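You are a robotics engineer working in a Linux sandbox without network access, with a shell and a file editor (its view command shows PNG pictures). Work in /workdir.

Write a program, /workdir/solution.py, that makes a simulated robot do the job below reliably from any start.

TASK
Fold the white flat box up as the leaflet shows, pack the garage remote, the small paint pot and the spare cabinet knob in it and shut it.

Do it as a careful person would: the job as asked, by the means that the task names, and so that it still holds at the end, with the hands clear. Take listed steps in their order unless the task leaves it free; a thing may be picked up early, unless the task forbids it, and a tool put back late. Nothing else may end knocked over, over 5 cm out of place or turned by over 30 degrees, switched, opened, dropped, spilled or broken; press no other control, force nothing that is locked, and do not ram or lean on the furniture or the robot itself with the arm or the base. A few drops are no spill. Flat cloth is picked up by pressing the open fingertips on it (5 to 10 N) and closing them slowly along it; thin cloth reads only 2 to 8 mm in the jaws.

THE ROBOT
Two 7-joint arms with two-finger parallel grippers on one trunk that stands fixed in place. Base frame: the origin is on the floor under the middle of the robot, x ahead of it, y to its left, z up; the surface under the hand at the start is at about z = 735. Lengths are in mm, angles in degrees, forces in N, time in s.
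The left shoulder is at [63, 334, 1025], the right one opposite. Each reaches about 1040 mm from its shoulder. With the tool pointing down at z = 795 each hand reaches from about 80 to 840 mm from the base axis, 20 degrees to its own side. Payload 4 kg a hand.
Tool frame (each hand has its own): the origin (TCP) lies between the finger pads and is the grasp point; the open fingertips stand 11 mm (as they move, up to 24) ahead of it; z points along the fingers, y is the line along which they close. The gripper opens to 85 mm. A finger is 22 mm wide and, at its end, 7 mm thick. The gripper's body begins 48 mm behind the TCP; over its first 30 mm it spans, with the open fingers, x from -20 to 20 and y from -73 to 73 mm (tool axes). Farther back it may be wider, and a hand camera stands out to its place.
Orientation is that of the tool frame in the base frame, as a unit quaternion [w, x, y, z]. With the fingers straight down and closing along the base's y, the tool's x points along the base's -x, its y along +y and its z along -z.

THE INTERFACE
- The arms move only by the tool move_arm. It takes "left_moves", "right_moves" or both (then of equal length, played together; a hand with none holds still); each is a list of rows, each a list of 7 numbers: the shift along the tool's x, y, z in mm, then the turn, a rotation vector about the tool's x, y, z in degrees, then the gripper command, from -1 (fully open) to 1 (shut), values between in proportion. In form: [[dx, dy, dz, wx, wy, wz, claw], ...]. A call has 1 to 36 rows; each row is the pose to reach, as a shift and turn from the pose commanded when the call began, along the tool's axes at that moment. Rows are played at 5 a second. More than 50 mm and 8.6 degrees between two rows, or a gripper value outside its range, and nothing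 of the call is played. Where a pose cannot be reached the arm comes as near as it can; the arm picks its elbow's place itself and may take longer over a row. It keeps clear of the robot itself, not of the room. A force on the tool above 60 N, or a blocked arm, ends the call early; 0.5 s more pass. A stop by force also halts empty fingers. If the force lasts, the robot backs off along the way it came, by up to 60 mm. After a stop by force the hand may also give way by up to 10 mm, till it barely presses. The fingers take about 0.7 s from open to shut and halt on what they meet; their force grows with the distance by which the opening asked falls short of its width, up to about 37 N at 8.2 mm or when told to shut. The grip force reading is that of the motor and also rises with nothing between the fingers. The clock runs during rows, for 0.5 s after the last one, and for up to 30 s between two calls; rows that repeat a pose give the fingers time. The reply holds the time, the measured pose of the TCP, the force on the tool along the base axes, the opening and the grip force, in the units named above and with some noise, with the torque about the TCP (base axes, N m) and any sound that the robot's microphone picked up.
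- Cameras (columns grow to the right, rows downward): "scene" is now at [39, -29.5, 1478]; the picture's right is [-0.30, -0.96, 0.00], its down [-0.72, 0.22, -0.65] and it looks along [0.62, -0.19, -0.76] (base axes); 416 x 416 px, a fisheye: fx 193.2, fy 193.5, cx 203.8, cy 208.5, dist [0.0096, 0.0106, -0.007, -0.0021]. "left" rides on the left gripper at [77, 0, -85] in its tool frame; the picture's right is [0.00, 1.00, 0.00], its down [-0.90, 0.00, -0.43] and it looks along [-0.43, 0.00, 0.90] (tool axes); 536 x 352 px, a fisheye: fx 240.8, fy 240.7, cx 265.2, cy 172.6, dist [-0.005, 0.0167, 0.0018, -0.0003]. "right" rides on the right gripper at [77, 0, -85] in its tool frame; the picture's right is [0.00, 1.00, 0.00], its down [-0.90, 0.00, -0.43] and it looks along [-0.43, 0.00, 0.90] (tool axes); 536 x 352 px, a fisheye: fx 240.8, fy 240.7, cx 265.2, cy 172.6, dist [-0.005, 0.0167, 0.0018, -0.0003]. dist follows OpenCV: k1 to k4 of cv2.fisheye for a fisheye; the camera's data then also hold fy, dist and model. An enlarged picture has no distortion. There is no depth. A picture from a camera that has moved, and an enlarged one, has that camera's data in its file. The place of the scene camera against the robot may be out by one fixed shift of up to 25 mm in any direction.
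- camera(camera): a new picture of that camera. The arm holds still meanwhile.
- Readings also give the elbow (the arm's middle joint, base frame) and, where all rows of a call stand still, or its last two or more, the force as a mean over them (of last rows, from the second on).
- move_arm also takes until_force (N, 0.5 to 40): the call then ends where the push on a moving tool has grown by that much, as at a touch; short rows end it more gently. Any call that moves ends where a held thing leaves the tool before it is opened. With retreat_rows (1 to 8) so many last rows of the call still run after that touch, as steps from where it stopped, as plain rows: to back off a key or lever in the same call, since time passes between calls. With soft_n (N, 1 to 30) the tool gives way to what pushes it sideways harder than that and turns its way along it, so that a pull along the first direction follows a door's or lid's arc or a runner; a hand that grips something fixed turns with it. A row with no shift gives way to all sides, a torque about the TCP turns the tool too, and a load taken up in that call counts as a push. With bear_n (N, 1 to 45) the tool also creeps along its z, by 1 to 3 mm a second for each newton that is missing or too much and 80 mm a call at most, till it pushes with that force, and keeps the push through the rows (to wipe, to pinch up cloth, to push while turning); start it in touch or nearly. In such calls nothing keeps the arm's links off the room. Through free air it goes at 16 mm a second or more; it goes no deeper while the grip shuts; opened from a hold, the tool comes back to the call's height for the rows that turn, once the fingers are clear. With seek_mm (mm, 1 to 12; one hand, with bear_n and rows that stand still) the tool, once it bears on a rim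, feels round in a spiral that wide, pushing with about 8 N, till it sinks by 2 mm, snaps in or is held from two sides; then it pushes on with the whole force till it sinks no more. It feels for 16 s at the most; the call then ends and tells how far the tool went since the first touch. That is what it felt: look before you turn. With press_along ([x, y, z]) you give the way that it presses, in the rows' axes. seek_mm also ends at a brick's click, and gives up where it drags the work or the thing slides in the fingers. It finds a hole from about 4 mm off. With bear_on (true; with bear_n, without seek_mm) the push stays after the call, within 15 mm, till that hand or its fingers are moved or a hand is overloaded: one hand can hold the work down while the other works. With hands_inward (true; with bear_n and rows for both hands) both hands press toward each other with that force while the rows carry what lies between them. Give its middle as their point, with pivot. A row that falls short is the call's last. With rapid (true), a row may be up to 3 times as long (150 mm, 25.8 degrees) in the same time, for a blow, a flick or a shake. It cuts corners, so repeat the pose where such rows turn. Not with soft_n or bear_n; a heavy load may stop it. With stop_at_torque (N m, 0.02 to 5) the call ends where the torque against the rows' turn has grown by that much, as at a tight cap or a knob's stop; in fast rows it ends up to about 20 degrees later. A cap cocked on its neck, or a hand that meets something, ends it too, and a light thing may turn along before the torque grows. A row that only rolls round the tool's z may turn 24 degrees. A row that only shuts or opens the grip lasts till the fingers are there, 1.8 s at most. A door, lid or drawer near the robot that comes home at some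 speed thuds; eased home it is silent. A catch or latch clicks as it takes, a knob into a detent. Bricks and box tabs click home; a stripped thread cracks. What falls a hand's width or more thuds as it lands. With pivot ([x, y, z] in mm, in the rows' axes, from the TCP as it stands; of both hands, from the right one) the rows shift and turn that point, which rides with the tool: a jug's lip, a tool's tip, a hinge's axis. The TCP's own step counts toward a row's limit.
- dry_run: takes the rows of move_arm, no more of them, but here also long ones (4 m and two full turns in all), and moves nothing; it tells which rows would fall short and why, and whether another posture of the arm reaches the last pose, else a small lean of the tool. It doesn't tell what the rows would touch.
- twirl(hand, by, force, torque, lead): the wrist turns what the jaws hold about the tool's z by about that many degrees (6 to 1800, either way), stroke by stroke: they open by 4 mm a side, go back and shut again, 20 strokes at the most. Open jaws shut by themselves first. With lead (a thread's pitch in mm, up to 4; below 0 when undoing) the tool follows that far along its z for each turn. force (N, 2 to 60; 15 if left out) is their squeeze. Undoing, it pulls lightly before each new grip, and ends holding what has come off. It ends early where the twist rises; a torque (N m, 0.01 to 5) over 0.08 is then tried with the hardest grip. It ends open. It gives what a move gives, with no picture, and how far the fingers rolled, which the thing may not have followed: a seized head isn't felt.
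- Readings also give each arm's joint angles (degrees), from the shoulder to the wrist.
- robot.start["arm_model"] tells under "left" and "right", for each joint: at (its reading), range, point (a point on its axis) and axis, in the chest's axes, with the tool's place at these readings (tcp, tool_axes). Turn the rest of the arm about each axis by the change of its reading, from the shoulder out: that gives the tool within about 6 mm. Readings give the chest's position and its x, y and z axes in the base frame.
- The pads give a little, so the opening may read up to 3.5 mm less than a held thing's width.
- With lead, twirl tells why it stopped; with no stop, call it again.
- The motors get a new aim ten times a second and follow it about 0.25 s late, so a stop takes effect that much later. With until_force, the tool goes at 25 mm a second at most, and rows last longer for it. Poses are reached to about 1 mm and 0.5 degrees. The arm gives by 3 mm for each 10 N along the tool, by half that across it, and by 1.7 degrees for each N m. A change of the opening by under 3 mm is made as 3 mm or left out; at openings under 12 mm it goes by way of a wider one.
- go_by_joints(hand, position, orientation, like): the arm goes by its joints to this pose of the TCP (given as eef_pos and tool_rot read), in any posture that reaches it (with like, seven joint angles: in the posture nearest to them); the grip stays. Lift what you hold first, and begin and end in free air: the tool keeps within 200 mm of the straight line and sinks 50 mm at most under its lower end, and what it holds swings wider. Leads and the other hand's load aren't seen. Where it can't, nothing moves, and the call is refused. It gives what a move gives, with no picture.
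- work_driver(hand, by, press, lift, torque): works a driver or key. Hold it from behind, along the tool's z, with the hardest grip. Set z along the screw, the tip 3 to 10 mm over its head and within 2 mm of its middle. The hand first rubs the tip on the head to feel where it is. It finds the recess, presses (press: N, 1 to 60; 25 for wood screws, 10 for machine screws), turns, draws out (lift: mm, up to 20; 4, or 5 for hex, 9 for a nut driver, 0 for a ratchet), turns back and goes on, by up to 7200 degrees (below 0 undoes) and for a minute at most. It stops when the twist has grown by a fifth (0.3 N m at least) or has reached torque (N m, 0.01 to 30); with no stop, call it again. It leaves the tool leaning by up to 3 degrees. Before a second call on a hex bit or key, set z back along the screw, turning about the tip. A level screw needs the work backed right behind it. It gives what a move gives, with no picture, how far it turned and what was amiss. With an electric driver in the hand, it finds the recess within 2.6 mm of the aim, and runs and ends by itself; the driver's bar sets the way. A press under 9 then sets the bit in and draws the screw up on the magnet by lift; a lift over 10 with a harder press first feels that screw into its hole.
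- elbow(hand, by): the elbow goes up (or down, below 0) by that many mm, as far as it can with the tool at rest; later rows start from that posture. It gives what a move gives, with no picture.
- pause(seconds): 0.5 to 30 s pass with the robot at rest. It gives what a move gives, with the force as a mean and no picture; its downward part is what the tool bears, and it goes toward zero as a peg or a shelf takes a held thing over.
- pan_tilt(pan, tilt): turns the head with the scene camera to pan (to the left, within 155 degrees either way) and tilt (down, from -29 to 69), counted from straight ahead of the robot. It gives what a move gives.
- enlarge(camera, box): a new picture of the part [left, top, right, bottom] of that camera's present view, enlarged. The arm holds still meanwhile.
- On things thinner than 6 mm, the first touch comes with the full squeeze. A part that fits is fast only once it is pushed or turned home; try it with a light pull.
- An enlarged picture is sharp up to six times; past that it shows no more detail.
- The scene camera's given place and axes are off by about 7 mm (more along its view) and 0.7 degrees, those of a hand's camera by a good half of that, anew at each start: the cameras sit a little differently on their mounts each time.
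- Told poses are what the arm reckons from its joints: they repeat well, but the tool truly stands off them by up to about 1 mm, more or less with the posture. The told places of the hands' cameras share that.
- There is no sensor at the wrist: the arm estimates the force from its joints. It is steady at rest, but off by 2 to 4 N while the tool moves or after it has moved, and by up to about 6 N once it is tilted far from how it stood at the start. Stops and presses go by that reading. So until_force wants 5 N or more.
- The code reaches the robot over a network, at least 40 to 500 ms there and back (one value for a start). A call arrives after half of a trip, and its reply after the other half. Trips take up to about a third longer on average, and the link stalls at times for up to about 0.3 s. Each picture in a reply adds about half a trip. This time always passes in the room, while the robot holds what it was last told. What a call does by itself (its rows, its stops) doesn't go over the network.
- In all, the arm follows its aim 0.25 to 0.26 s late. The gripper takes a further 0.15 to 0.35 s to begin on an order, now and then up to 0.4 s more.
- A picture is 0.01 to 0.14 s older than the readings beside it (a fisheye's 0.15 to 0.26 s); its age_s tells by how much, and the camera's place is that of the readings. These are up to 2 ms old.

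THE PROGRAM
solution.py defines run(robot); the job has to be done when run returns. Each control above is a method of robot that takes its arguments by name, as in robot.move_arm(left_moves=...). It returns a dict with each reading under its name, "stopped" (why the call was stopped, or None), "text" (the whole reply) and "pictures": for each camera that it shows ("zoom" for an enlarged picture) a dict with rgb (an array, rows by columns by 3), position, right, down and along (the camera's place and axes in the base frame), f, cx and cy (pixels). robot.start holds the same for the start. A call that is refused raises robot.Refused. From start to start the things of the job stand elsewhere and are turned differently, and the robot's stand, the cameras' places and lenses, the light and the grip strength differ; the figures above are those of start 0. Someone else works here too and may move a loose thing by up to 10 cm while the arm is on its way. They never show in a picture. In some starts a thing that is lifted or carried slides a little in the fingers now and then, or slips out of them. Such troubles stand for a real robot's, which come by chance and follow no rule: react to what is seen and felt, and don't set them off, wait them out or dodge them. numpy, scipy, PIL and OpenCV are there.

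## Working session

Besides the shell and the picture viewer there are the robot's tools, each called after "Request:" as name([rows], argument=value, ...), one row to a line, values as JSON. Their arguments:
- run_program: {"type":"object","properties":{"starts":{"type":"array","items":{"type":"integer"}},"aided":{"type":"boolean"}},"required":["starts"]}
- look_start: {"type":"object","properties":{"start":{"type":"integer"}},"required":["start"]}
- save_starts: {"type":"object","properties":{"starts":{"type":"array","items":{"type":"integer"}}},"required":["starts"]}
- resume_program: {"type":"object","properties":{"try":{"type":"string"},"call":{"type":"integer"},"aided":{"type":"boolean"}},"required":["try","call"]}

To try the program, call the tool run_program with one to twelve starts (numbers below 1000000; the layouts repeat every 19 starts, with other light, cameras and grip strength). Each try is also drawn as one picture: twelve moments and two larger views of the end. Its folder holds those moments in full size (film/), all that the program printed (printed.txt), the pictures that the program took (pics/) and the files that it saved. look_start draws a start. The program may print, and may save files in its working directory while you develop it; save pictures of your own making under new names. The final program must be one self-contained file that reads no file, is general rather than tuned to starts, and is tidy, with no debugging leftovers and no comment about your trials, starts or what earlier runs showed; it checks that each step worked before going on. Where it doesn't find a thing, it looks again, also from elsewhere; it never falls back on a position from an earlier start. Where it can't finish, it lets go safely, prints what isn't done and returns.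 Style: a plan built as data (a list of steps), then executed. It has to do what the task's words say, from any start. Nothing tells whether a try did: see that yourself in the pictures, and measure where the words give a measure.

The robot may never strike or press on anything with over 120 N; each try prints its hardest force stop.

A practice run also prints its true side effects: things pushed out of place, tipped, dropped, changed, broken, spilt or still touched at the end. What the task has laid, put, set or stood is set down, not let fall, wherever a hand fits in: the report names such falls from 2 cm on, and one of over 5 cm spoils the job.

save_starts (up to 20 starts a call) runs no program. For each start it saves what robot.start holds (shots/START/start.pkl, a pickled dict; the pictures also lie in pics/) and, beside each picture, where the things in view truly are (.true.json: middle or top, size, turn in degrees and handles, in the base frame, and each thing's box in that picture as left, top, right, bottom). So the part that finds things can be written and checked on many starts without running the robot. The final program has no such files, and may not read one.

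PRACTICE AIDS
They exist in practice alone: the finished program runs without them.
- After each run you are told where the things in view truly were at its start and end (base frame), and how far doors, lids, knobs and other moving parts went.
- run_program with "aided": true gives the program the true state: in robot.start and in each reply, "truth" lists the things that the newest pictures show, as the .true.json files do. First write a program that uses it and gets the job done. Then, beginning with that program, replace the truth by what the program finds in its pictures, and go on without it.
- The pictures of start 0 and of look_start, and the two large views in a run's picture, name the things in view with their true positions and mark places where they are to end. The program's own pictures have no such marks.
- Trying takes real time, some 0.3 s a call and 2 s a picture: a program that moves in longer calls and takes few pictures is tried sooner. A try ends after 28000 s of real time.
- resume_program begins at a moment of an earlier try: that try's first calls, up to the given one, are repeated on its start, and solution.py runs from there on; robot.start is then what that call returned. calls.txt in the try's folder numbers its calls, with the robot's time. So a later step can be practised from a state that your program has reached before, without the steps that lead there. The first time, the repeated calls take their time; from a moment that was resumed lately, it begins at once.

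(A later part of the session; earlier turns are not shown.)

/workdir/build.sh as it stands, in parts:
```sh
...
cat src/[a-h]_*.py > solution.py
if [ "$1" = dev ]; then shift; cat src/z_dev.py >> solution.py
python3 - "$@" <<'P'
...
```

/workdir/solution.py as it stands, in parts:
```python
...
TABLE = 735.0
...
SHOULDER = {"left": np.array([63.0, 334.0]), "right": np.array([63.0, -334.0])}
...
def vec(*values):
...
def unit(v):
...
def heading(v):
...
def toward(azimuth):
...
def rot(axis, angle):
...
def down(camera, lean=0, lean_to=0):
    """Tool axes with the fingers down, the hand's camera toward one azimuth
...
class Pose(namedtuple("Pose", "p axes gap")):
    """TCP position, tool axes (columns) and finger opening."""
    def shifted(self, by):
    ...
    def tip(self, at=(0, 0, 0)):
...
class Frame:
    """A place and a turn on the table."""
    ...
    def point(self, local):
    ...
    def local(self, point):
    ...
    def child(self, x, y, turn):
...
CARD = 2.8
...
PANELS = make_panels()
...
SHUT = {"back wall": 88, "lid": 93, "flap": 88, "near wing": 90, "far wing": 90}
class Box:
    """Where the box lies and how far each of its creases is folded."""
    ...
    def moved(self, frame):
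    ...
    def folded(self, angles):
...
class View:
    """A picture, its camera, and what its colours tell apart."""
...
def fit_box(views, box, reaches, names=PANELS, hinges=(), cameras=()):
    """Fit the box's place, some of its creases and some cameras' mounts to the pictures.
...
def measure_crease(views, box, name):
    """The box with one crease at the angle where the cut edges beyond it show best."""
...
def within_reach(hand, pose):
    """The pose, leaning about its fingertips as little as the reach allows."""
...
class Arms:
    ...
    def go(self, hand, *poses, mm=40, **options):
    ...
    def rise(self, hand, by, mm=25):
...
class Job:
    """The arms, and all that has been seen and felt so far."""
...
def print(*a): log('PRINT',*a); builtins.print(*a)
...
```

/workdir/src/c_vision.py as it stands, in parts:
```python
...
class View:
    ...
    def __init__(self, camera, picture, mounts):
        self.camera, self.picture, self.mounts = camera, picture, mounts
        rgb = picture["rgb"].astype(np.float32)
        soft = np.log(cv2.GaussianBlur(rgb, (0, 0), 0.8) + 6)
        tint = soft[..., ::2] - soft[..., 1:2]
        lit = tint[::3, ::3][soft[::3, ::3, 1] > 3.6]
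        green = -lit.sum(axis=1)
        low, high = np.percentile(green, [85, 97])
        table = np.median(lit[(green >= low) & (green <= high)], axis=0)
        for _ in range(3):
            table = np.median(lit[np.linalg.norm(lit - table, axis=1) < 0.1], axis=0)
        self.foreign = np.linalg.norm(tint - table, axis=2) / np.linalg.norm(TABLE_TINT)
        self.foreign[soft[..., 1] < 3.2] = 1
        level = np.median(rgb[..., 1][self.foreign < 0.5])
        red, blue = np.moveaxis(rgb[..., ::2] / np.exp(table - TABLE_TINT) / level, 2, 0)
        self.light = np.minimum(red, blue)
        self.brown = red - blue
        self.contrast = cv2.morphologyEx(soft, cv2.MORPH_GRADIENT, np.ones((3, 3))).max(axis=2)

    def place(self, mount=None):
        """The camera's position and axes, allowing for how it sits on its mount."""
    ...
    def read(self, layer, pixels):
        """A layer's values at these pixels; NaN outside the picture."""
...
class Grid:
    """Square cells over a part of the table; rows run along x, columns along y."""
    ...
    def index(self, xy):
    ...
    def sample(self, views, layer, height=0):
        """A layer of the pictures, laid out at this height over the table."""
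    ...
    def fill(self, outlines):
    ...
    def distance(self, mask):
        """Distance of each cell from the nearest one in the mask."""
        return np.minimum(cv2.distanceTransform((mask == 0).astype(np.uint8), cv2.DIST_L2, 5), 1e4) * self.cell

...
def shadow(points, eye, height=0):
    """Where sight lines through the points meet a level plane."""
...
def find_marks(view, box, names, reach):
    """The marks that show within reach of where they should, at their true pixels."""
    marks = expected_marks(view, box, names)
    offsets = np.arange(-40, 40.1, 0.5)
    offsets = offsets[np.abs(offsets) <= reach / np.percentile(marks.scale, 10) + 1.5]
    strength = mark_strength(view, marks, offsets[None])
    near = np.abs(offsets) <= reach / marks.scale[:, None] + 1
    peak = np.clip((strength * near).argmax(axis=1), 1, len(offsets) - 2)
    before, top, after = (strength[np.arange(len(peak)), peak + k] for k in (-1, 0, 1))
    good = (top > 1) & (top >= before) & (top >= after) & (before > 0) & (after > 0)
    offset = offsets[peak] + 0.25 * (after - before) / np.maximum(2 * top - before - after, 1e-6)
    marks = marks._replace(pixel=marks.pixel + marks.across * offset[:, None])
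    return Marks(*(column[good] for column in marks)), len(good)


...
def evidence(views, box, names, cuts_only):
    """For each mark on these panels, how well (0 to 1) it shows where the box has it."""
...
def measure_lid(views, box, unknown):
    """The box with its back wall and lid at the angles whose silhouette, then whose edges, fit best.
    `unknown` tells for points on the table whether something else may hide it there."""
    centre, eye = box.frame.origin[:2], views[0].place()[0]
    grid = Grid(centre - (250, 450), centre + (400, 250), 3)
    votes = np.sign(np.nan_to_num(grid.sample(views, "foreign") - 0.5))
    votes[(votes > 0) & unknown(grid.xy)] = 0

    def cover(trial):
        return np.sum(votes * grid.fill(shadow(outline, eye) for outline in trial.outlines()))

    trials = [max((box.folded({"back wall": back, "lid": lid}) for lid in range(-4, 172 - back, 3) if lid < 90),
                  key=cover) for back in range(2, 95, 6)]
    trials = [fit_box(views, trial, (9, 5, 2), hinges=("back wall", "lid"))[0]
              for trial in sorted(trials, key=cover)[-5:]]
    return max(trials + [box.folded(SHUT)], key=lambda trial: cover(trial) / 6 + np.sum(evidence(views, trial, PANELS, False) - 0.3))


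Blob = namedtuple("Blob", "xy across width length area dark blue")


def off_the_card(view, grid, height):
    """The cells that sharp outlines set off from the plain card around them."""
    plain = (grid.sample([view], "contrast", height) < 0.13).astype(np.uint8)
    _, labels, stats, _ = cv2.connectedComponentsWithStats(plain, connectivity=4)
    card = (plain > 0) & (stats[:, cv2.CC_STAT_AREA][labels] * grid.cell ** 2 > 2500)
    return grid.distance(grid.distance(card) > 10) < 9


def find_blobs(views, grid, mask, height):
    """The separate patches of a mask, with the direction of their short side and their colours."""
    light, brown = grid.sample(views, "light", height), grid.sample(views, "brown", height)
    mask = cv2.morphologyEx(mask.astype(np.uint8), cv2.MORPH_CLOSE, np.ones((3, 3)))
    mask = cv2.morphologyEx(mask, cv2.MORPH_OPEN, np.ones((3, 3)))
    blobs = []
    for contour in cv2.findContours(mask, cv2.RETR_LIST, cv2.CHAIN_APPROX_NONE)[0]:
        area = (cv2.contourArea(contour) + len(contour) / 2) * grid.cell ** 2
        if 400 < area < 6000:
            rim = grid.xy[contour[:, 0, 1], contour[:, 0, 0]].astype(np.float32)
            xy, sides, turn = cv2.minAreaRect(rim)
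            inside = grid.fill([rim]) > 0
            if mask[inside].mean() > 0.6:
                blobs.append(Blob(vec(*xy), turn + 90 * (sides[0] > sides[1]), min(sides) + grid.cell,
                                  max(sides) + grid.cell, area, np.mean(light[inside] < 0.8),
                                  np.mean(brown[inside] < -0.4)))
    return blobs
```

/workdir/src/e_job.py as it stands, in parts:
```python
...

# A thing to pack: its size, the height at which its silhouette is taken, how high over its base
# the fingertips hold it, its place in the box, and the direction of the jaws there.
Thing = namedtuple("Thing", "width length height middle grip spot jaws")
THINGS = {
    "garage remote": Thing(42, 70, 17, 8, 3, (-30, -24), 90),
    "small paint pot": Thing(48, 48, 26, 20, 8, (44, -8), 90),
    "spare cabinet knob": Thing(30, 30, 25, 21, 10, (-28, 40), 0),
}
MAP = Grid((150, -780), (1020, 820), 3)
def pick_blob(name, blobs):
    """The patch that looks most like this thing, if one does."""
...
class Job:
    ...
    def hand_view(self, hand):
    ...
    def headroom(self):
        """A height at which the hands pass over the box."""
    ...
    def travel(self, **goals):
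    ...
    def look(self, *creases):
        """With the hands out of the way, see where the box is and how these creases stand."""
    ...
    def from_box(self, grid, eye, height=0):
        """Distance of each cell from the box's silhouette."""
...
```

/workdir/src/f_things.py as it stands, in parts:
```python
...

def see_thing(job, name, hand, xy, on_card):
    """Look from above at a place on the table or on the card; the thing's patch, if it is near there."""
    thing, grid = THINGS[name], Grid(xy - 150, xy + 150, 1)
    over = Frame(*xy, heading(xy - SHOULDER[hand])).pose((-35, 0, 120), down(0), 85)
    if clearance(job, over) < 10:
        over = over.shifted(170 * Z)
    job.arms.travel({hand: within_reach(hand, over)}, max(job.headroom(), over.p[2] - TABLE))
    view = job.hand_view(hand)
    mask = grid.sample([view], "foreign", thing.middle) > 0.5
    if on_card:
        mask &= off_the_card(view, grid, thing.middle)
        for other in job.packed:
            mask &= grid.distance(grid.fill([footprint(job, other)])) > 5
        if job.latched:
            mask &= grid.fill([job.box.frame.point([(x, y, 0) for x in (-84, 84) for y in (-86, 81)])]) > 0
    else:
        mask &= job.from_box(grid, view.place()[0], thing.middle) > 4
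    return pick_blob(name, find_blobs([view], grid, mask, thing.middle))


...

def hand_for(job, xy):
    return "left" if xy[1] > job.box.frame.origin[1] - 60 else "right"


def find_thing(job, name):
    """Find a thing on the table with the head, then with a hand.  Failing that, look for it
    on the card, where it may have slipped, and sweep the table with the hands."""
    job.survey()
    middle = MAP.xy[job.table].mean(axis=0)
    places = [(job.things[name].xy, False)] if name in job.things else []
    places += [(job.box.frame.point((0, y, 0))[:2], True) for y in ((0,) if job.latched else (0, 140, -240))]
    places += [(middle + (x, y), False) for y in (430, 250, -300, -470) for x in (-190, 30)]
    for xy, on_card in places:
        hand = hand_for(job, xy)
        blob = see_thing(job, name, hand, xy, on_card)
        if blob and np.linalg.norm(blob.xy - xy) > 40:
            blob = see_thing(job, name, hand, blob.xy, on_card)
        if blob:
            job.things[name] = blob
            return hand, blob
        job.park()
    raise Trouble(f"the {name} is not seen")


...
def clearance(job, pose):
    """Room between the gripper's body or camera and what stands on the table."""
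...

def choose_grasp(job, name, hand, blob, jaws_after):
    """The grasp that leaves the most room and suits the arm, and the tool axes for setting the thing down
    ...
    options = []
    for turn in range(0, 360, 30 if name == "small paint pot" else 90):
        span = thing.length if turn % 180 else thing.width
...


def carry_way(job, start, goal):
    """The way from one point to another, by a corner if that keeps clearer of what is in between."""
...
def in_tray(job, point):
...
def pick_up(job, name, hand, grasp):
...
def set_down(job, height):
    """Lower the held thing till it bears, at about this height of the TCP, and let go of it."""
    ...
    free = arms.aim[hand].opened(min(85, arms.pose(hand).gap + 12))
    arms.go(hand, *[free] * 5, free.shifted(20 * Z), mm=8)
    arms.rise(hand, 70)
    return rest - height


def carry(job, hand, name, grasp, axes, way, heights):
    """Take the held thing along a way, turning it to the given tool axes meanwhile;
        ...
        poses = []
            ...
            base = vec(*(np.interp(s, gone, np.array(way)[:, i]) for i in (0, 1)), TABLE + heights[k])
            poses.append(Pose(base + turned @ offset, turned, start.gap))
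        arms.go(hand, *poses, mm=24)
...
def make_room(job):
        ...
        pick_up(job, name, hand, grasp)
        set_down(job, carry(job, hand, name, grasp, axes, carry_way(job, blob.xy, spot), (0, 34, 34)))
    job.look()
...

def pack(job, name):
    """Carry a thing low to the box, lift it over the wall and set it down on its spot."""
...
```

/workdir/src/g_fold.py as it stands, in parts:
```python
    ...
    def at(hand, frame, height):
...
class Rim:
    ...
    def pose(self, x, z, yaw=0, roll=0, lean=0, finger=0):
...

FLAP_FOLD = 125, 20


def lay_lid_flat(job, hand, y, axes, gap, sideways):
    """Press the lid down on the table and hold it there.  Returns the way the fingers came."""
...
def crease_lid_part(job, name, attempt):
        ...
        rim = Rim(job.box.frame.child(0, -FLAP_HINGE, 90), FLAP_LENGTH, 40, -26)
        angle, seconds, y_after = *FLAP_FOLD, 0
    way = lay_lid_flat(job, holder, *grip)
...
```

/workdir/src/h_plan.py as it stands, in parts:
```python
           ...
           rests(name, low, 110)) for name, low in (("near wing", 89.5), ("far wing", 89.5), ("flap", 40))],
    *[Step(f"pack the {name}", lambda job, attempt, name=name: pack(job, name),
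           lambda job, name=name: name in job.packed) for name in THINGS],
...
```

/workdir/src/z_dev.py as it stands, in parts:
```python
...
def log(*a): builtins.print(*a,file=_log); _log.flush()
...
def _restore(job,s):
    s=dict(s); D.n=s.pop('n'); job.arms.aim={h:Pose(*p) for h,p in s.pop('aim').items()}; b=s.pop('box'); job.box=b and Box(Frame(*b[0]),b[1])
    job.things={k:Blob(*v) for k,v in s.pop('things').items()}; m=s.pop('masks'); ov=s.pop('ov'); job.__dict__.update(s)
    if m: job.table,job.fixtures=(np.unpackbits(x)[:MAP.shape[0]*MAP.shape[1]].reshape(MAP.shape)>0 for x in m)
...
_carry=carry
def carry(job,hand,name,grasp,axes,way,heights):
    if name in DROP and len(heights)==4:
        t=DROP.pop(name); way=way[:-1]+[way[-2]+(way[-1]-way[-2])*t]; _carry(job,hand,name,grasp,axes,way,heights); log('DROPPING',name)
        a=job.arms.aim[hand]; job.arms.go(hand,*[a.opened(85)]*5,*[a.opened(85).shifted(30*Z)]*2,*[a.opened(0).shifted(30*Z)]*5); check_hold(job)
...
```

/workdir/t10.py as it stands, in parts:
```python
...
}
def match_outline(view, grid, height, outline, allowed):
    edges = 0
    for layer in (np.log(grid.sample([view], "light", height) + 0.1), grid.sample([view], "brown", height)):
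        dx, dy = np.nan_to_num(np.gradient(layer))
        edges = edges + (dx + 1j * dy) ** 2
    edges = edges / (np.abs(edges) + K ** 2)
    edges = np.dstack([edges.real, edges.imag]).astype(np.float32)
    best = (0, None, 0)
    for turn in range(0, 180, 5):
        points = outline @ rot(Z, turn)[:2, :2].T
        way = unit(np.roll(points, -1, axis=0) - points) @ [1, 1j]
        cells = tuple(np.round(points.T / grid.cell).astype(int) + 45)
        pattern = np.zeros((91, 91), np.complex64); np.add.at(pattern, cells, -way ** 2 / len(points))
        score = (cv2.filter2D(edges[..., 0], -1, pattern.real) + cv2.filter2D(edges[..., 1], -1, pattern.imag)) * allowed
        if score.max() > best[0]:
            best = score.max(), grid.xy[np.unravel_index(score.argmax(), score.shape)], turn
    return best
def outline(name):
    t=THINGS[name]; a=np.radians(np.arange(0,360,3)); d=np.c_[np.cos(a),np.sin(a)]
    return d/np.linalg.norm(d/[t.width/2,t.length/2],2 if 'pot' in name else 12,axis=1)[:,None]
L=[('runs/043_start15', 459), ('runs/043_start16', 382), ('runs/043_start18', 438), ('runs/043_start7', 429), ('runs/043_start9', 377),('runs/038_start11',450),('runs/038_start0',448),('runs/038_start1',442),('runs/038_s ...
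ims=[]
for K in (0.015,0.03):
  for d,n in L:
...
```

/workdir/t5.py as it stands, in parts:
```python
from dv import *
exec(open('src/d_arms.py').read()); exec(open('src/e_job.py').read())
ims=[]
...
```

View /workdir/v/a.png

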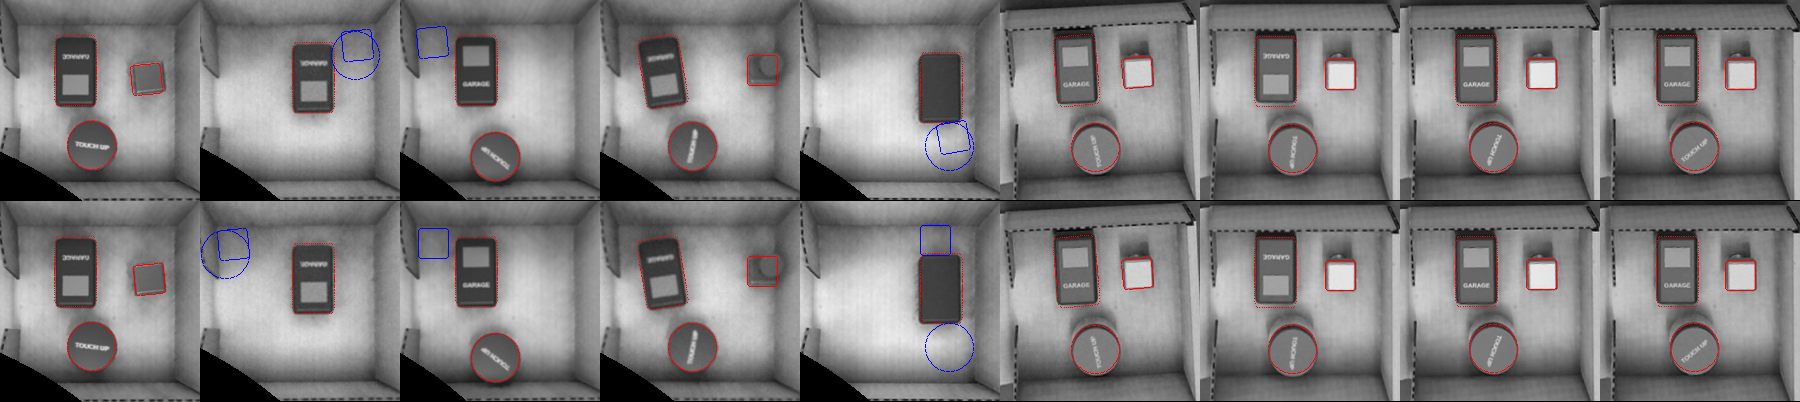

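```bash
cd /workdir; cp -r src src_043; python3 - <<'E'
import re
def sub(f,a,b):
    s=open(f).read(); assert s.count(a)==1,(f,a,s.count(a)); open(f,'w').write(s.replace(a,b))
f='src/c_vision.py'
s=open(f).read()
i=s.index('def off_the_card'); j=s.index('def find_blobs')
s=s[:i]+s[j:]
s=s.rstrip('\n')+'''


def match_outline(view, grid, height, outline, allowed):
    """How well (0 to 1) an outline at this height shows at best, with its middle on an allowed cell;
    and its place and turn there."""
    edges = 0
    for layer in (np.log(grid.sample([view], "light", height) + 0.1), grid.sample([view], "brown", height)):
        dx, dy = np.nan_to_num(np.gradient(layer))
        edges = edges + (dx + 1j * dy) ** 2  # squared, as it does not matter which side is the darker
    edges = (edges / (np.abs(edges) + 0.015 ** 2)).astype(np.complex64)
    half, matches = int(np.abs(outline).max() * 1.5 / grid.cell), []
    for turn in range(0, 180, 5):
        points = outline @ rot(Z, turn)[:2, :2].T
        along = unit(np.roll(points, -1, axis=0) - points) @ [1, 1j]
        pattern = np.zeros((2 * half + 1, 2 * half + 1), np.complex64)
        np.add.at(pattern, tuple(np.round(points.T / grid.cell).astype(int) + half), -along ** 2 / len(points))
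        score = allowed * (cv2.filter2D(edges.real, -1, pattern.real) + cv2.filter2D(edges.imag, -1, pattern.imag))
        matches.append((score.max(), grid.xy[np.unravel_index(score.argmax(), score.shape)], turn))
    return max(matches, key=lambda match: match[0])


'''
open(f,'w').write(s)
sub(f,'''        self.contrast = cv2.morphologyEx(soft, cv2.MORPH_GRADIENT, np.ones((3, 3))).max(axis=2)
''','')
sub(f,'Blob = namedtuple("Blob", "xy across width length area dark blue")','''# A patch on the table: its middle, the direction of its short side, its size, and how much of it is dark or blue.
Blob = namedtuple("Blob", "xy across width length dark blue", defaults=(0, 0))''')
sub(f,'''                                  max(sides) + grid.cell, area, np.mean(light[inside] < 0.8),
                                  np.mean(brown[inside] < -0.4)))''','''                                  max(sides) + grid.cell, np.mean(light[inside] < 0.8), np.mean(brown[inside] < -0.4)))''')
sub(f,'''    """The separate patches of a mask, with the direction of their short side and their colours."""''','''    """The separate patches of a mask that are about as large as a thing to pack."""''')
sub(f,'''        return np.minimum(cv2.distanceTransform((mask == 0).astype(np.uint8), cv2.DIST_L2, 5), 1e4) * self.cell''','''        cells = cv2.distanceTransform((mask == 0).astype(np.uint8), cv2.DIST_L2, 5)
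        return np.minimum(cells, 1e4) * self.cell''')
sub(f,'''    offsets = offsets[np.abs(offsets) <= reach / np.percentile(marks.scale, 10) + 1.5]''','''    finest = np.percentile(marks.scale, 10) if len(marks.scale) else 1
    offsets = offsets[np.abs(offsets) <= reach / finest + 1.5]''')
sub(f,'''    return max(trials + [box.folded(SHUT)], key=lambda trial: cover(trial) / 6 + np.sum(evidence(views, trial, PANELS, False) - 0.3))''','''    return max(trials + [box.folded(SHUT)],
               key=lambda trial: cover(trial) / 6 + np.sum(evidence(views, trial, PANELS, False) - 0.3))''')

f='src/e_job.py'
sub(f,'''# A thing to pack: its size, the height at which its silhouette is taken, how high over its base
# the fingertips hold it, its place in the box, and the direction of the jaws there.
Thing = namedtuple("Thing", "width length height middle grip spot jaws")
THINGS = {
    "garage remote": Thing(42, 70, 17, 8, 3, (-30, -24), 90),
    "small paint pot": Thing(48, 48, 26, 20, 8, (44, -8), 90),
    "spare cabinet knob": Thing(30, 30, 25, 21, 10, (-28, 40), 0),
}''','''# A thing to pack: its size and shape, the height at which its silhouette is taken, how high over its base
# the fingertips hold it, its place in the box, and the direction of its short side there.
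Thing = namedtuple("Thing", "width length height round middle grip spot across")
THINGS = {
    "garage remote": Thing(42, 70, 17, False, 8, 3, (-30, -24), 90),
    "small paint pot": Thing(48, 48, 26, True, 20, 8, (44, -8), 90),
    "spare cabinet knob": Thing(30, 30, 25, False, 21, 10, (-28, 40), 0),
}''')

f='src/f_things.py'
s=open(f).read()
i=s.index('def see_thing'); j=s.index('def hand_for')
s=s[:i]+'''def outline_of(thing):
    """A thing's outline from above, with its short side along x."""
    rays = np.array([toward(azimuth)[:2] for azimuth in range(0, 360, 3)])
    return rays / np.linalg.norm(rays / (thing.width / 2, thing.length / 2), 2 if thing.round else 12, axis=1)[:, None]


def footprint(job, name):
    """The outline of a thing at its place in the box."""
    thing = THINGS[name]
    return job.box.frame.child(*thing.spot, thing.across).point(outline_of(thing) @ np.eye(2, 3))


def spot_on_table(job, name, view, grid, fingers):
    """A thing's patch against the table's colour."""
    height = THINGS[name].middle
    mask = (grid.sample([view], "foreign", height) > 0.5) & (job.from_box(grid, view.place()[0], height) > 4)
    return pick_blob(name, find_blobs([view], grid, mask & ~fingers, height))


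def spot_on_card(job, name, view, grid, fingers):
    """A thing's patch by its outline, as shadows blur its colours on the card."""
    thing, allowed = THINGS[name], ~fingers
    if job.latched:
        allowed &= grid.fill([job.box.frame.point([(x, y, 0) for x in (-75, 75) for y in (-80, 72)])]) > 0
        allowed &= grid.distance(grid.fill(footprint(job, other) for other in job.packed)) > 8
    score, xy, across = match_outline(view, grid, thing.height - 2, outline_of(thing), allowed)
    return Blob(xy, across, thing.width, thing.length) if score > 0.55 else None


def see_thing(job, name, hand, xy, spot):
    """Look at a place from above, and move on till the thing that shows there is right under the camera."""
    for _ in range(3):
        over = Frame(*xy, heading(xy - SHOULDER[hand])).pose((-35, 0, 120), down(0), 85)
        if clearance(job, over) < 10:
            over = over.shifted(170 * Z)
        over = within_reach(hand, over)
        job.arms.travel({hand: over}, max(job.headroom(), over.p[2] - TABLE))
        view, grid = job.hand_view(hand), Grid(xy - 150, xy + 150, 1)
        fingers = [np.array([over.tip((x, side * y, z)) for x in (-16, 16) for y in (36, 70) for z in (3, -40)])
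                   for side in (-1, 1)]
        hidden = grid.fill(shadow(finger, view.place()[0], THINGS[name].middle) for finger in fingers) > 0
        blob = spot(job, name, view, grid, hidden)
        if blob is None or np.linalg.norm(blob.xy - xy) < 30:
            return blob
        xy = blob.xy
    return None


'''+s[j:]
open(f,'w').write(s)
sub(f,'''    places = [(job.things[name].xy, False)] if name in job.things else []
    places += [(job.box.frame.point((0, y, 0))[:2], True) for y in ((0,) if job.latched else (0, 140, -240))]
    places += [(middle + (x, y), False) for y in (430, 250, -300, -470) for x in (-190, 30)]
    for xy, on_card in places:
        hand = hand_for(job, xy)
        blob = see_thing(job, name, hand, xy, on_card)
        if blob and np.linalg.norm(blob.xy - xy) > 40:
            blob = see_thing(job, name, hand, blob.xy, on_card)
''','''    places = [(job.things[name].xy, spot_on_table)] if name in job.things else []
    places += [(job.box.frame.point((0, y, 0))[:2], spot_on_card) for y in ((0,) if job.latched else (0, 140, -240))]
    places += [(middle + (x, y), spot_on_table) for y in (430, 250, -300, -470) for x in (-190, 30)]
    for xy, spot in places:
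        hand = hand_for(job, xy)
        blob = see_thing(job, name, hand, xy, spot)
''')
sub(f,'range(0, 360, 30 if name == "small paint pot" else 90)','range(0, 360, 30 if thing.round else 90)')
sub(f,'''            poses.append(Pose(base + turned @ offset, turned, start.gap))''','''            poses.append(within_reach(hand, Pose(base + turned @ offset, turned, start.gap)))''')
sub(f,'''    arms.go(hand, *[free] * 5, free.shifted(20 * Z), mm=8)
    arms.rise(hand, 70)
''','''    arms.go(hand, *[free] * 5, free.shifted(20 * Z), mm=8)
    arms.go(hand, within_reach(hand, free.shifted(90 * Z)), mm=25)
''')
sub(f,'def carry(job, hand, name, grasp, axes, way, heights):','def carry(job, hand, grasp, axes, way, heights):')
sub(f,'carry(job, hand, name, grasp, axes, carry_way','carry(job, hand, grasp, axes, carry_way')
s=open(f).read(); i=s.index('def pack(')
s=s[:i]+'''def pack(job, name, attempt):
    """Carry a thing low to the box, lift it over the wall and set it down on its spot.
    One that has slipped into the box is set right, or left where it lies if the fingers cannot get at it."""
    thing, frame = THINGS[name], job.box.frame
    hand, blob = find_thing(job, name)
    spot = frame.point((*thing.spot, 0))[:2]
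    if in_tray(job, blob.xy):
        way, heights = [blob.xy, spot], (0, 34)
    else:
        gate = frame.point((0, 165, 0) if frame.local(vec(*blob.xy, TABLE))[1] > 0 else (160, -30, 0))[:2]
        way, heights = carry_way(job, blob.xy, gate) + [spot], (0, 34, 34, 72)
    if in_tray(job, blob.xy) and attempt > 2:
        job.packed.add(name)
    else:
        grasp, axes = choose_grasp(job, name, hand, blob, frame.turn + thing.across)
        pick_up(job, name, hand, grasp)
        if set_down(job, carry(job, hand, grasp, axes, way, heights) + CARD) < 14:
            job.packed.add(name)
    job.look()


'''
s=s.replace('jaws_after','across_after')
open(f,'w').write(s)

f='src/g_fold.py'
sub(f,'''FLAP_FOLD = 125, 20


''','')
sub(f,'*FLAP_FOLD, 0','125, 20, 0')
f='src/h_plan.py'
sub(f,'pack(job, name),','pack(job, name, attempt),')
f='src/z_dev.py'
sub(f,'def carry(job,hand,name,grasp,axes,way,heights):\n','def carry(job,hand,grasp,axes,way,heights):\n    name=job.carrying[1]\n')
s=open(f).read().replace('_carry(job,hand,name,','_carry(job,hand,').replace('Blob(*v) for','Blob(*v[:4]) for'); open(f,'w').write(s)
E
for f in src/[a-h]_*.py; do tail -c 30 $f | xxd | tail -1; done; ./build.sh; awk 'length>120{print FILENAME":"FNR": "length}' src/[a-h]_*.py; python3 -m pycodestyle --max-line-length=120 solution.py 2>&1 | head
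```

```text
1598 solution.py
python3.13: No module named pycodestylebash: xxd: command not found
bash: xxd: command not found
bash: xxd: command not found
bash: xxd: command not found
bash: xxd: command not found
bash: xxd: command not found
bash: xxd: command not found
bash: xxd: command not found
```

```bash
cd /workdir; grep -n -B3 -A1 "^# ------" solution.py | cut -c1-100; cat > t11.py <<'E'
import pickle,glob,time
exec(open('/workdir/solution.py').read())
class J: pass
def mk(d,n,k):
    p=pickle.load(open(f'runs/{d}/views/{n:04d}.pkl','rb')); v=View(p['camera'],p['picture'],p['mounts'])
    j=Job.__new__(Job); j.box=Box(Frame(*p['box'][0]),p['box'][1]); j.latched=True; j.packed=set(list(THINGS)[:k]); return j,v,p
for d,n,k,xyl in (('043_start15',459,2,(0,0)),('043_start16',382,0,(0,0)),('043_start18',438,1,(0,0)),('043_start7',429,2,(0,0)),('043_start9',377,0,(0,0)),('043_start18',438,2,(0,0)),('043_start16',382,1,(0,0))):
    j,v,p=mk(d,n,k); xy=j.box.frame.point((*xyl,0))[:2]; name=list(THINGS)[k]; g=Grid(xy-150,xy+150,1); t=time.time()
    b=spot_on_card(j,name,v,g,np.zeros(g.shape,bool)); print(d,name,b and (b.xy.round(),b.across),p['T'][name]['centre'],p['T'][name]['yaw'],round(time.time()-t,2))
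for n,tip in ((490,(167.1,420.2)),(493,(32.8,482.9)),(410,(138.4,272))):
    j,v,p=mk('043_start7',n,2); T=j.box.frame.point((*tip,0))[:2]; xy=T+35*unit(T-SHOULDER['left']); g=Grid(xy-150,xy+150,1); name='spare cabinet knob'
    over=Frame(*xy, heading(xy - SHOULDER['left'])).pose((-35, 0, 120), down(0), 85)
    fingers = [np.array([over.tip((x, side * y, z)) for x in (-16, 16) for y in (36, 70) for z in (3, -40)]) for side in (-1, 1)]
    hidden = g.fill(shadow(finger, v.place()[0], THINGS[name].middle) for finger in fingers) > 0
    print(n,spot_on_table(j,name,v,g,hidden*False),spot_on_table(j,name,v,g,hidden),hidden.sum(), (hidden&(g.sample([v],'foreign',21)>.5)).sum(),(~hidden&(g.sample([v],'foreign',21)>.5)).sum())
far=j.box.moved(Frame(-3000,0,0)); print(fit_box([v],far,(9,4))[1])
try: measure_crease([v],far,'flap')
except Trouble as e: print(e)
E
python3 t11.py
```

```text
23-    """A move or a look did not come out as it had to."""
24-
25-
26:# ------------------------------------------------------------------ geometry
27-
--
123-        return Pose(self.point(local) - axes @ (at + Z * finger_reach(gap)), axes, gap)
124-
125-
126:# ------------------------------------------------------------------- the box
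127-
--
247-        return first
248-
249-
250:# -------------------------------------------------------------------- seeing
251-
--
536-    return max(matches, key=lambda match: match[0])
537-
538-
539:# ------------------------------------------------------------------ the arms
540-
--
712-        self.go(hand, self.aim[hand]._replace(p=self.pose(hand).p + 2 * Z), mm=5)
713-
714-
715:# ------------------------------------------------------- what the robot knows
716-
--
880-    job.choose_stations()
881-
882-
883:# ------------------------------------------------------------ moving things
884-
--
1128-    job.look()
1129-
1130-
1131:# ------------------------------------------------------------------- folding
1132-
--
1450-    job.look(name)
1451-
1452-
1453:# ------------------------------------------------------------------ shutting
1454-
--
1527-    job.park()
1528-    job.arms.wait(15)
1529-    job.look()
1530:# ------------------------------------------------------------------ the plan
1531-
043_start15 spare cabinet knob (array([452., 118.]), 5) [452.0, 119.0, 751.0] -174.0 0.41
043_start16 garage remote (array([421.,  81.]), 90) [420.0, 82.0, 746.0] -89.0 0.31
043_start18 small paint pot (array([471.,  63.]), 0) [470.0, 61.0, 751.0] -127.0 0.28
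043_start7 spare cabinet knob (array([414., 136.]), 0) [410.0, 141.0, 750.0] 180.0 0.4
043_start9 garage remote (array([418., 107.]), 90) [418.0, 108.0, 746.0] 91.0 0.3
043_start18 spare cabinet knob None [539.0, 378.0, 747.0] 25.0 0.4
043_start16 small paint pot None [539.0, -398.0, 748.0] -84.0 0.27
490 Blob(xy=array([509.85131836, 572.37573242]), across=180.0, width=28.000030517578125, length=36.0, dark=np.float64(1.0), blue=np.float64(0.0)) None 9120 1594 203
493 Blob(xy=array([454.53955078, 434.87738037]), across=90.0, width=25.0, length=29.0, dark=np.float64(1.0), blue=np.float64(0.0)) None 5830 1054 12698
410 Blob(xy=array([620.17944336, 347.75390625]), across=50.71058654785156, width=31.536130905151367, length=33.08404541015625, dark=np.float64(0.20020746887966806), blue=np.float64(0.0)) Blob(xy=array([620.17944336, 347.75390625]), across=50.71058654785156, width=31.536130905151367, length=33.08404541015625, dark=np.float64(0.20020746887966806), blue=np.float64(0.0)) 11579 3576 966
0.0
the flap is not seen
```

```bash
cd /workdir; python3 - <<'E'
f='src/g_fold.py'; s=open(f).read().rstrip('\n')+'\n\n\n'; open(f,'w').write(s)
E
./build.sh dev 'PRE=DROP.update({7:{"spare cabinet knob":0.82},18:{"small paint pot":0.9},9:{"spare cabinet knob":0.7}}.get(which(job,range(19)),{}))'
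```

```text
1710 solution.py
```

Request:
run_program(starts=[20,22,24,25,29,30,36,26,34,37,35,28], aided=true)

```text
start 20: the program ran to its end; ended at 1320 s after 462 calls; force stops 0; side effects: none; picture: runs/044_start20/film.png
truly, at the start (base frame, mm): white flat box middle [480.0, 101.0, 736.0], turned 180.0 degrees; garage remote middle [434.0, 436.0, 743.0], turned 62.0 degrees; white flat box inside top [480.0, 100.0, 738.0], turned 180.0 degrees; small paint pot middle [645.0, -282.0, 748.0], turned -21.0 degrees; spare cabinet knob middle [735.0, 321.0, 747.0], turned -79.0 degrees; white flat box inner wall middle [482.0, 279.0, 736.0], turned to -0.0 degrees (shut 90.0, open 0.0); white flat box wall top middle [481.0, 249.0, 736.0], turned to -0.0 degrees (shut 90.0, open 0.0); white flat box lid middle [478.0, -130.0, 736.0], turned to 0.0 degrees (shut 90.0, open 0.0); white flat box front wall middle [481.0, 220.0, 736.0], turned to -0.0 degrees (shut 90.0, open 0.0); white flat box right lid wing middle [376.0, -133.0, 736.0], turned to 0.0 degrees (shut 90.0, open 0.0); white flat box left front ear middle [594.0, 218.0, 736.0], turned to -0.0 degrees (shut 90.0, open 0.0); white flat box back wall middle [479.0, -17.0, 736.0], turned to -0.0 degrees (shut 90.0, open 0.0); white flat box lid flap middle [477.0, -238.0, 736.0], turned to 0.0 degrees (shut 90.0, open 0.0); white flat box right back ear middle [366.0, -15.0, 736.0], turned to 0.0 degrees (shut 90.0, open 0.0); white flat box left lid wing middle [581.0, -134.0, 736.0], turned to 0.0 degrees (shut 90.0, open 0.0); white flat box right front ear middle [368.0, 220.0, 736.0], turned to -0.0 degrees (shut 90.0, open 0.0)
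truly, at the end (base frame, mm): spare cabinet knob middle [382.0, 110.0, 751.0], turned -88.0 degrees; white flat box wall top middle [408.0, 157.0, 789.0], turned to 91.7 degrees (shut 90.0, open 0.0); white flat box front wall middle [408.0, 160.0, 763.0], turned to 89.5 degrees (shut 90.0, open 0.0); white flat box inner wall middle [408.0, 153.0, 763.0], turned to 87.5 degrees (shut 90.0, open 0.0); white flat box lid flap middle [408.0, 149.0, 761.0], turned to 85.3 degrees (shut 90.0, open 0.0)
truly, parts that move: white flat box inner wall turns from 90 (shut) to 0 (open) degrees: -0 at the start, -0 to 108.8 on the way, 87.5 at the end; white flat box wall top turns from 90 (shut) to 0 (open) degrees: -0 at the start, -0.2 to 98.8 on the way, 91.7 at the end; white flat box lid turns from 90 (shut) to 0 (open) degrees: 0 at the start, -0.1 to 94.4 on the way, 94.4 at the end; white flat box front wall turns from 90 (shut) to 0 (open) degrees: -0 at the start, -0.3 to 90.6 on the way, 89.5 at the end; white flat box right lid wing turns from 90 (shut) to 0 (open) degrees: 0 at the start, 0 to 154.3 on the way, 91.7 at the end; white flat box left front ear turns from 90 (shut) to 0 (open) degrees: -0 at the start, -21.6 to 157.3 on the way, 89.6 at the end; white flat box back wall turns from 90 (shut) to 0 (open) degrees: -0 at the start, -0.7 to 90.6 on the way, 87.7 at the end; white flat box lid flap turns from 90 (shut) to 0 (open) degrees: 0 at the start, 0 to 124 on the way, 85.3 at the end

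start 22: the program ran to its end; ended at 1274 s after 480 calls; force stops 0; side effects: none; picture: runs/044_start22/film.png
truly, at the start (base frame, mm): white flat box middle [480.0, 173.0, 736.0], turned 153.0 degrees; garage remote middle [391.0, 456.0, 743.0], turned -10.0 degrees; white flat box inside top [479.0, 171.0, 738.0], turned 153.0 degrees; small paint pot middle [536.0, -186.0, 748.0], turned -127.0 degrees; spare cabinet knob middle [458.0, 462.0, 747.0], turned -18.0 degrees; white flat box lid middle [374.0, -33.0, 736.0], turned to 0.0 degrees (shut 90.0, open 0.0); white flat box right lid wing middle [281.0, 11.0, 736.0], turned to 0.0 degrees (shut 90.0, open 0.0); white flat box left lid wing middle [464.0, -83.0, 736.0], turned to 0.0 degrees (shut 90.0, open 0.0); white flat box lid flap middle [325.0, -129.0, 736.0], turned to 0.0 degrees (shut 90.0, open 0.0); white flat box back wall middle [426.0, 68.0, 736.0], turned to -0.0 degrees (shut 90.0, open 0.0); white flat box inner wall middle [561.0, 331.0, 736.0], turned to -0.0 degrees (shut 90.0, open 0.0); white flat box right back ear middle [326.0, 120.0, 736.0], turned to 0.0 degrees (shut 90.0, open 0.0); white flat box left back ear middle [527.0, 17.0, 736.0], turned to 0.0 degrees (shut 90.0, open 0.0); white flat box right front ear middle [433.0, 329.0, 736.0], turned to -0.0 degrees (shut 90.0, open 0.0); white flat box wall top middle [548.0, 305.0, 736.0], turned to -0.0 degrees (shut 90.0, open 0.0); white flat box front wall middle [534.0, 278.0, 736.0], turned to -0.0 degrees (shut 90.0, open 0.0)
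truly, at the end (base frame, mm): white flat box middle [444.0, 68.0, 736.0], turned 180.0 degrees; garage remote middle [416.0, 43.0, 746.0], turned -90.0 degrees; white flat box inside top [444.0, 66.0, 738.0], turned 180.0 degrees; small paint pot middle [489.0, 58.0, 751.0], turned -172.0 degrees; spare cabinet knob middle [417.0, 108.0, 753.0], turned -90.0 degrees; white flat box wall top middle [444.0, 156.0, 789.0], turned to 90.8 degrees (shut 90.0, open 0.0); white flat box front wall middle [444.0, 160.0, 763.0], turned to 89.5 degrees (shut 90.0, open 0.0); white flat box inner wall middle [444.0, 152.0, 763.0], turned to 88.5 degrees (shut 90.0, open 0.0)
truly, parts that move: white flat box lid turns from 90 (shut) to 0 (open) degrees: 0 at the start, -0.1 to 94.3 on the way, 94.3 at the end; white flat box right lid wing turns from 90 (shut) to 0 (open) degrees: 0 at the start, 0 to 152.9 on the way, 91.2 at the end; white flat box left lid wing turns from 90 (shut) to 0 (open) degrees: 0 at the start, 0 to 154.6 on the way, 92 at the end; white flat box lid flap turns from 90 (shut) to 0 (open) degrees: 0 at the start, 0 to 120.2 on the way, 85.5 at the end; white flat box back wall turns from 90 (shut) to 0 (open) degrees: -0 at the start, -0.2 to 90.6 on the way, 87.7 at the end; white flat box inner wall turns from 90 (shut) to 0 (open) degrees: -0 at the start, -0 to 108.9 on the way, 88.5 at the end; white flat box right back ear turns from 90 (shut) to 0 (open) degrees: 0 at the start, -14.7 to 157.5 on the way, 89.5 at the end; white flat box left back ear turns from 90 (shut) to 0 (open) degrees: 0 at the start, -18 to 157.7 on the way, 89.5 at the end
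pack the spare cabinet knob: the spare cabinet knob is not in the fingers

start 24: the program ran to its end; ended at 1407 s after 486 calls; force stops 0; side effects: none; picture: runs/044_start24/film.png
truly, at the start (base frame, mm): white flat box middle [504.0, -5.0, 736.0], turned 174.0 degrees; garage remote middle [589.0, 295.0, 743.0], turned -117.0 degrees; white flat box inside top [504.0, -7.0, 738.0], turned 174.0 degrees; small paint pot middle [399.0, -454.0, 748.0], turned 104.0 degrees; spare cabinet knob middle [671.0, 170.0, 747.0], turned -155.0 degrees; white flat box lid middle [480.0, -235.0, 736.0], turned to 0.0 degrees (shut 90.0, open 0.0); white flat box left lid wing middle [582.0, -249.0, 736.0], turned to 0.0 degrees (shut 90.0, open 0.0); white flat box back wall middle [492.0, -123.0, 736.0], turned to -0.0 degrees (shut 90.0, open 0.0); white flat box right lid wing middle [377.0, -228.0, 736.0], turned to 0.0 degrees (shut 90.0, open 0.0); white flat box lid flap middle [469.0, -343.0, 736.0], turned to 0.0 degrees (shut 90.0, open 0.0); white flat box left back ear middle [604.0, -134.0, 736.0], turned to 0.0 degrees (shut 90.0, open 0.0); white flat box right back ear middle [379.0, -110.0, 736.0], turned to 0.0 degrees (shut 90.0, open 0.0); white flat box inner wall middle [522.0, 172.0, 736.0], turned to -0.0 degrees (shut 90.0, open 0.0); leaflet middle [754.0, -110.0, 868.0], turned -94.0 degrees; white flat box wall top middle [519.0, 142.0, 736.0], turned to -0.0 degrees (shut 90.0, open 0.0); white flat box front wall middle [516.0, 113.0, 736.0], turned to -0.0 degrees (shut 90.0, open 0.0)
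truly, at the end (base frame, mm): white flat box middle [425.0, 65.0, 736.0], turned 180.0 degrees; white flat box inside top [425.0, 64.0, 738.0], turned 180.0 degrees; small paint pot middle [469.0, 58.0, 751.0], turned 103.0 degrees; spare cabinet knob middle [397.0, 106.0, 751.0], turned 179.0 degrees; white flat box wall top middle [426.0, 154.0, 790.0], turned to 88.9 degrees (shut 90.0, open 0.0); white flat box front wall middle [426.0, 157.0, 763.0], turned to 89.5 degrees (shut 90.0, open 0.0); white flat box inner wall middle [426.0, 150.0, 764.0], turned to 90.4 degrees (shut 90.0, open 0.0); white flat box left front ear middle [483.0, 153.0, 763.0], turned to 89.6 degrees (shut 90.0, open 0.0)
truly, parts that move: white flat box lid turns from 90 (shut) to 0 (open) degrees: 0 at the start, -0.1 to 94.4 on the way, 94.4 at the end; white flat box left lid wing turns from 90 (shut) to 0 (open) degrees: 0 at the start, 0 to 154.7 on the way, 92.1 at the end; white flat box back wall turns from 90 (shut) to 0 (open) degrees: -0 at the start, -0.8 to 90.5 on the way, 87.8 at the end; white flat box right lid wing turns from 90 (shut) to 0 (open) degrees: 0 at the start, 0 to 153 on the way, 91 at the end; white flat box lid flap turns from 90 (shut) to 0 (open) degrees: 0 at the start, 0 to 125.2 on the way, 85.4 at the end; white flat box left back ear turns from 90 (shut) to 0 (open) degrees: 0 at the start, -14.9 to 156.5 on the way, 89.6 at the end; white flat box right back ear turns from 90 (shut) to 0 (open) degrees: 0 at the start, -16.6 to 156.7 on the way, 89.6 at the end; white flat box inner wall turns from 90 (shut) to 0 (open) degrees: -0 at the start, -0 to 108.8 on the way, 90.4 at the end

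start 25: the program ran to its end; ended at 1261 s after 433 calls; force stops 0; side effects: none; picture: runs/044_start25/film.png
truly, at the start (base frame, mm): white flat box middle [519.0, 78.0, 736.0], turned -161.0 degrees; garage remote middle [670.0, 353.0, 743.0], turned 82.0 degrees; white flat box inside top [520.0, 76.0, 738.0], turned -161.0 degrees; small paint pot middle [738.0, -352.0, 748.0], turned 32.0 degrees; spare cabinet knob middle [406.0, 397.0, 747.0], turned 124.0 degrees; white flat box left front ear middle [589.0, 225.0, 736.0], turned to -0.0 degrees (shut 90.0, open 0.0); white flat box inner wall middle [462.0, 246.0, 736.0], turned to -0.0 degrees (shut 90.0, open 0.0); white flat box wall top middle [472.0, 218.0, 736.0], turned to -0.0 degrees (shut 90.0, open 0.0); white flat box right back ear middle [450.0, -70.0, 736.0], turned to 0.0 degrees (shut 90.0, open 0.0); white flat box front wall middle [481.0, 190.0, 736.0], turned to -0.0 degrees (shut 90.0, open 0.0); white flat box back wall middle [558.0, -34.0, 736.0], turned to -0.0 degrees (shut 90.0, open 0.0); white flat box right side middle [412.0, 41.0, 736.0], turned to 0.0 degrees (shut 90.0, open 0.0); white flat box right lid wing middle [498.0, -178.0, 736.0], turned to 0.0 degrees (shut 90.0, open 0.0); white flat box left side middle [627.0, 114.0, 736.0], turned to 0.0 degrees (shut 90.0, open 0.0); white flat box lid middle [594.0, -141.0, 736.0], turned to 0.0 degrees (shut 90.0, open 0.0); white flat box right front ear middle [375.0, 153.0, 736.0], turned to -0.0 degrees (shut 90.0, open 0.0)
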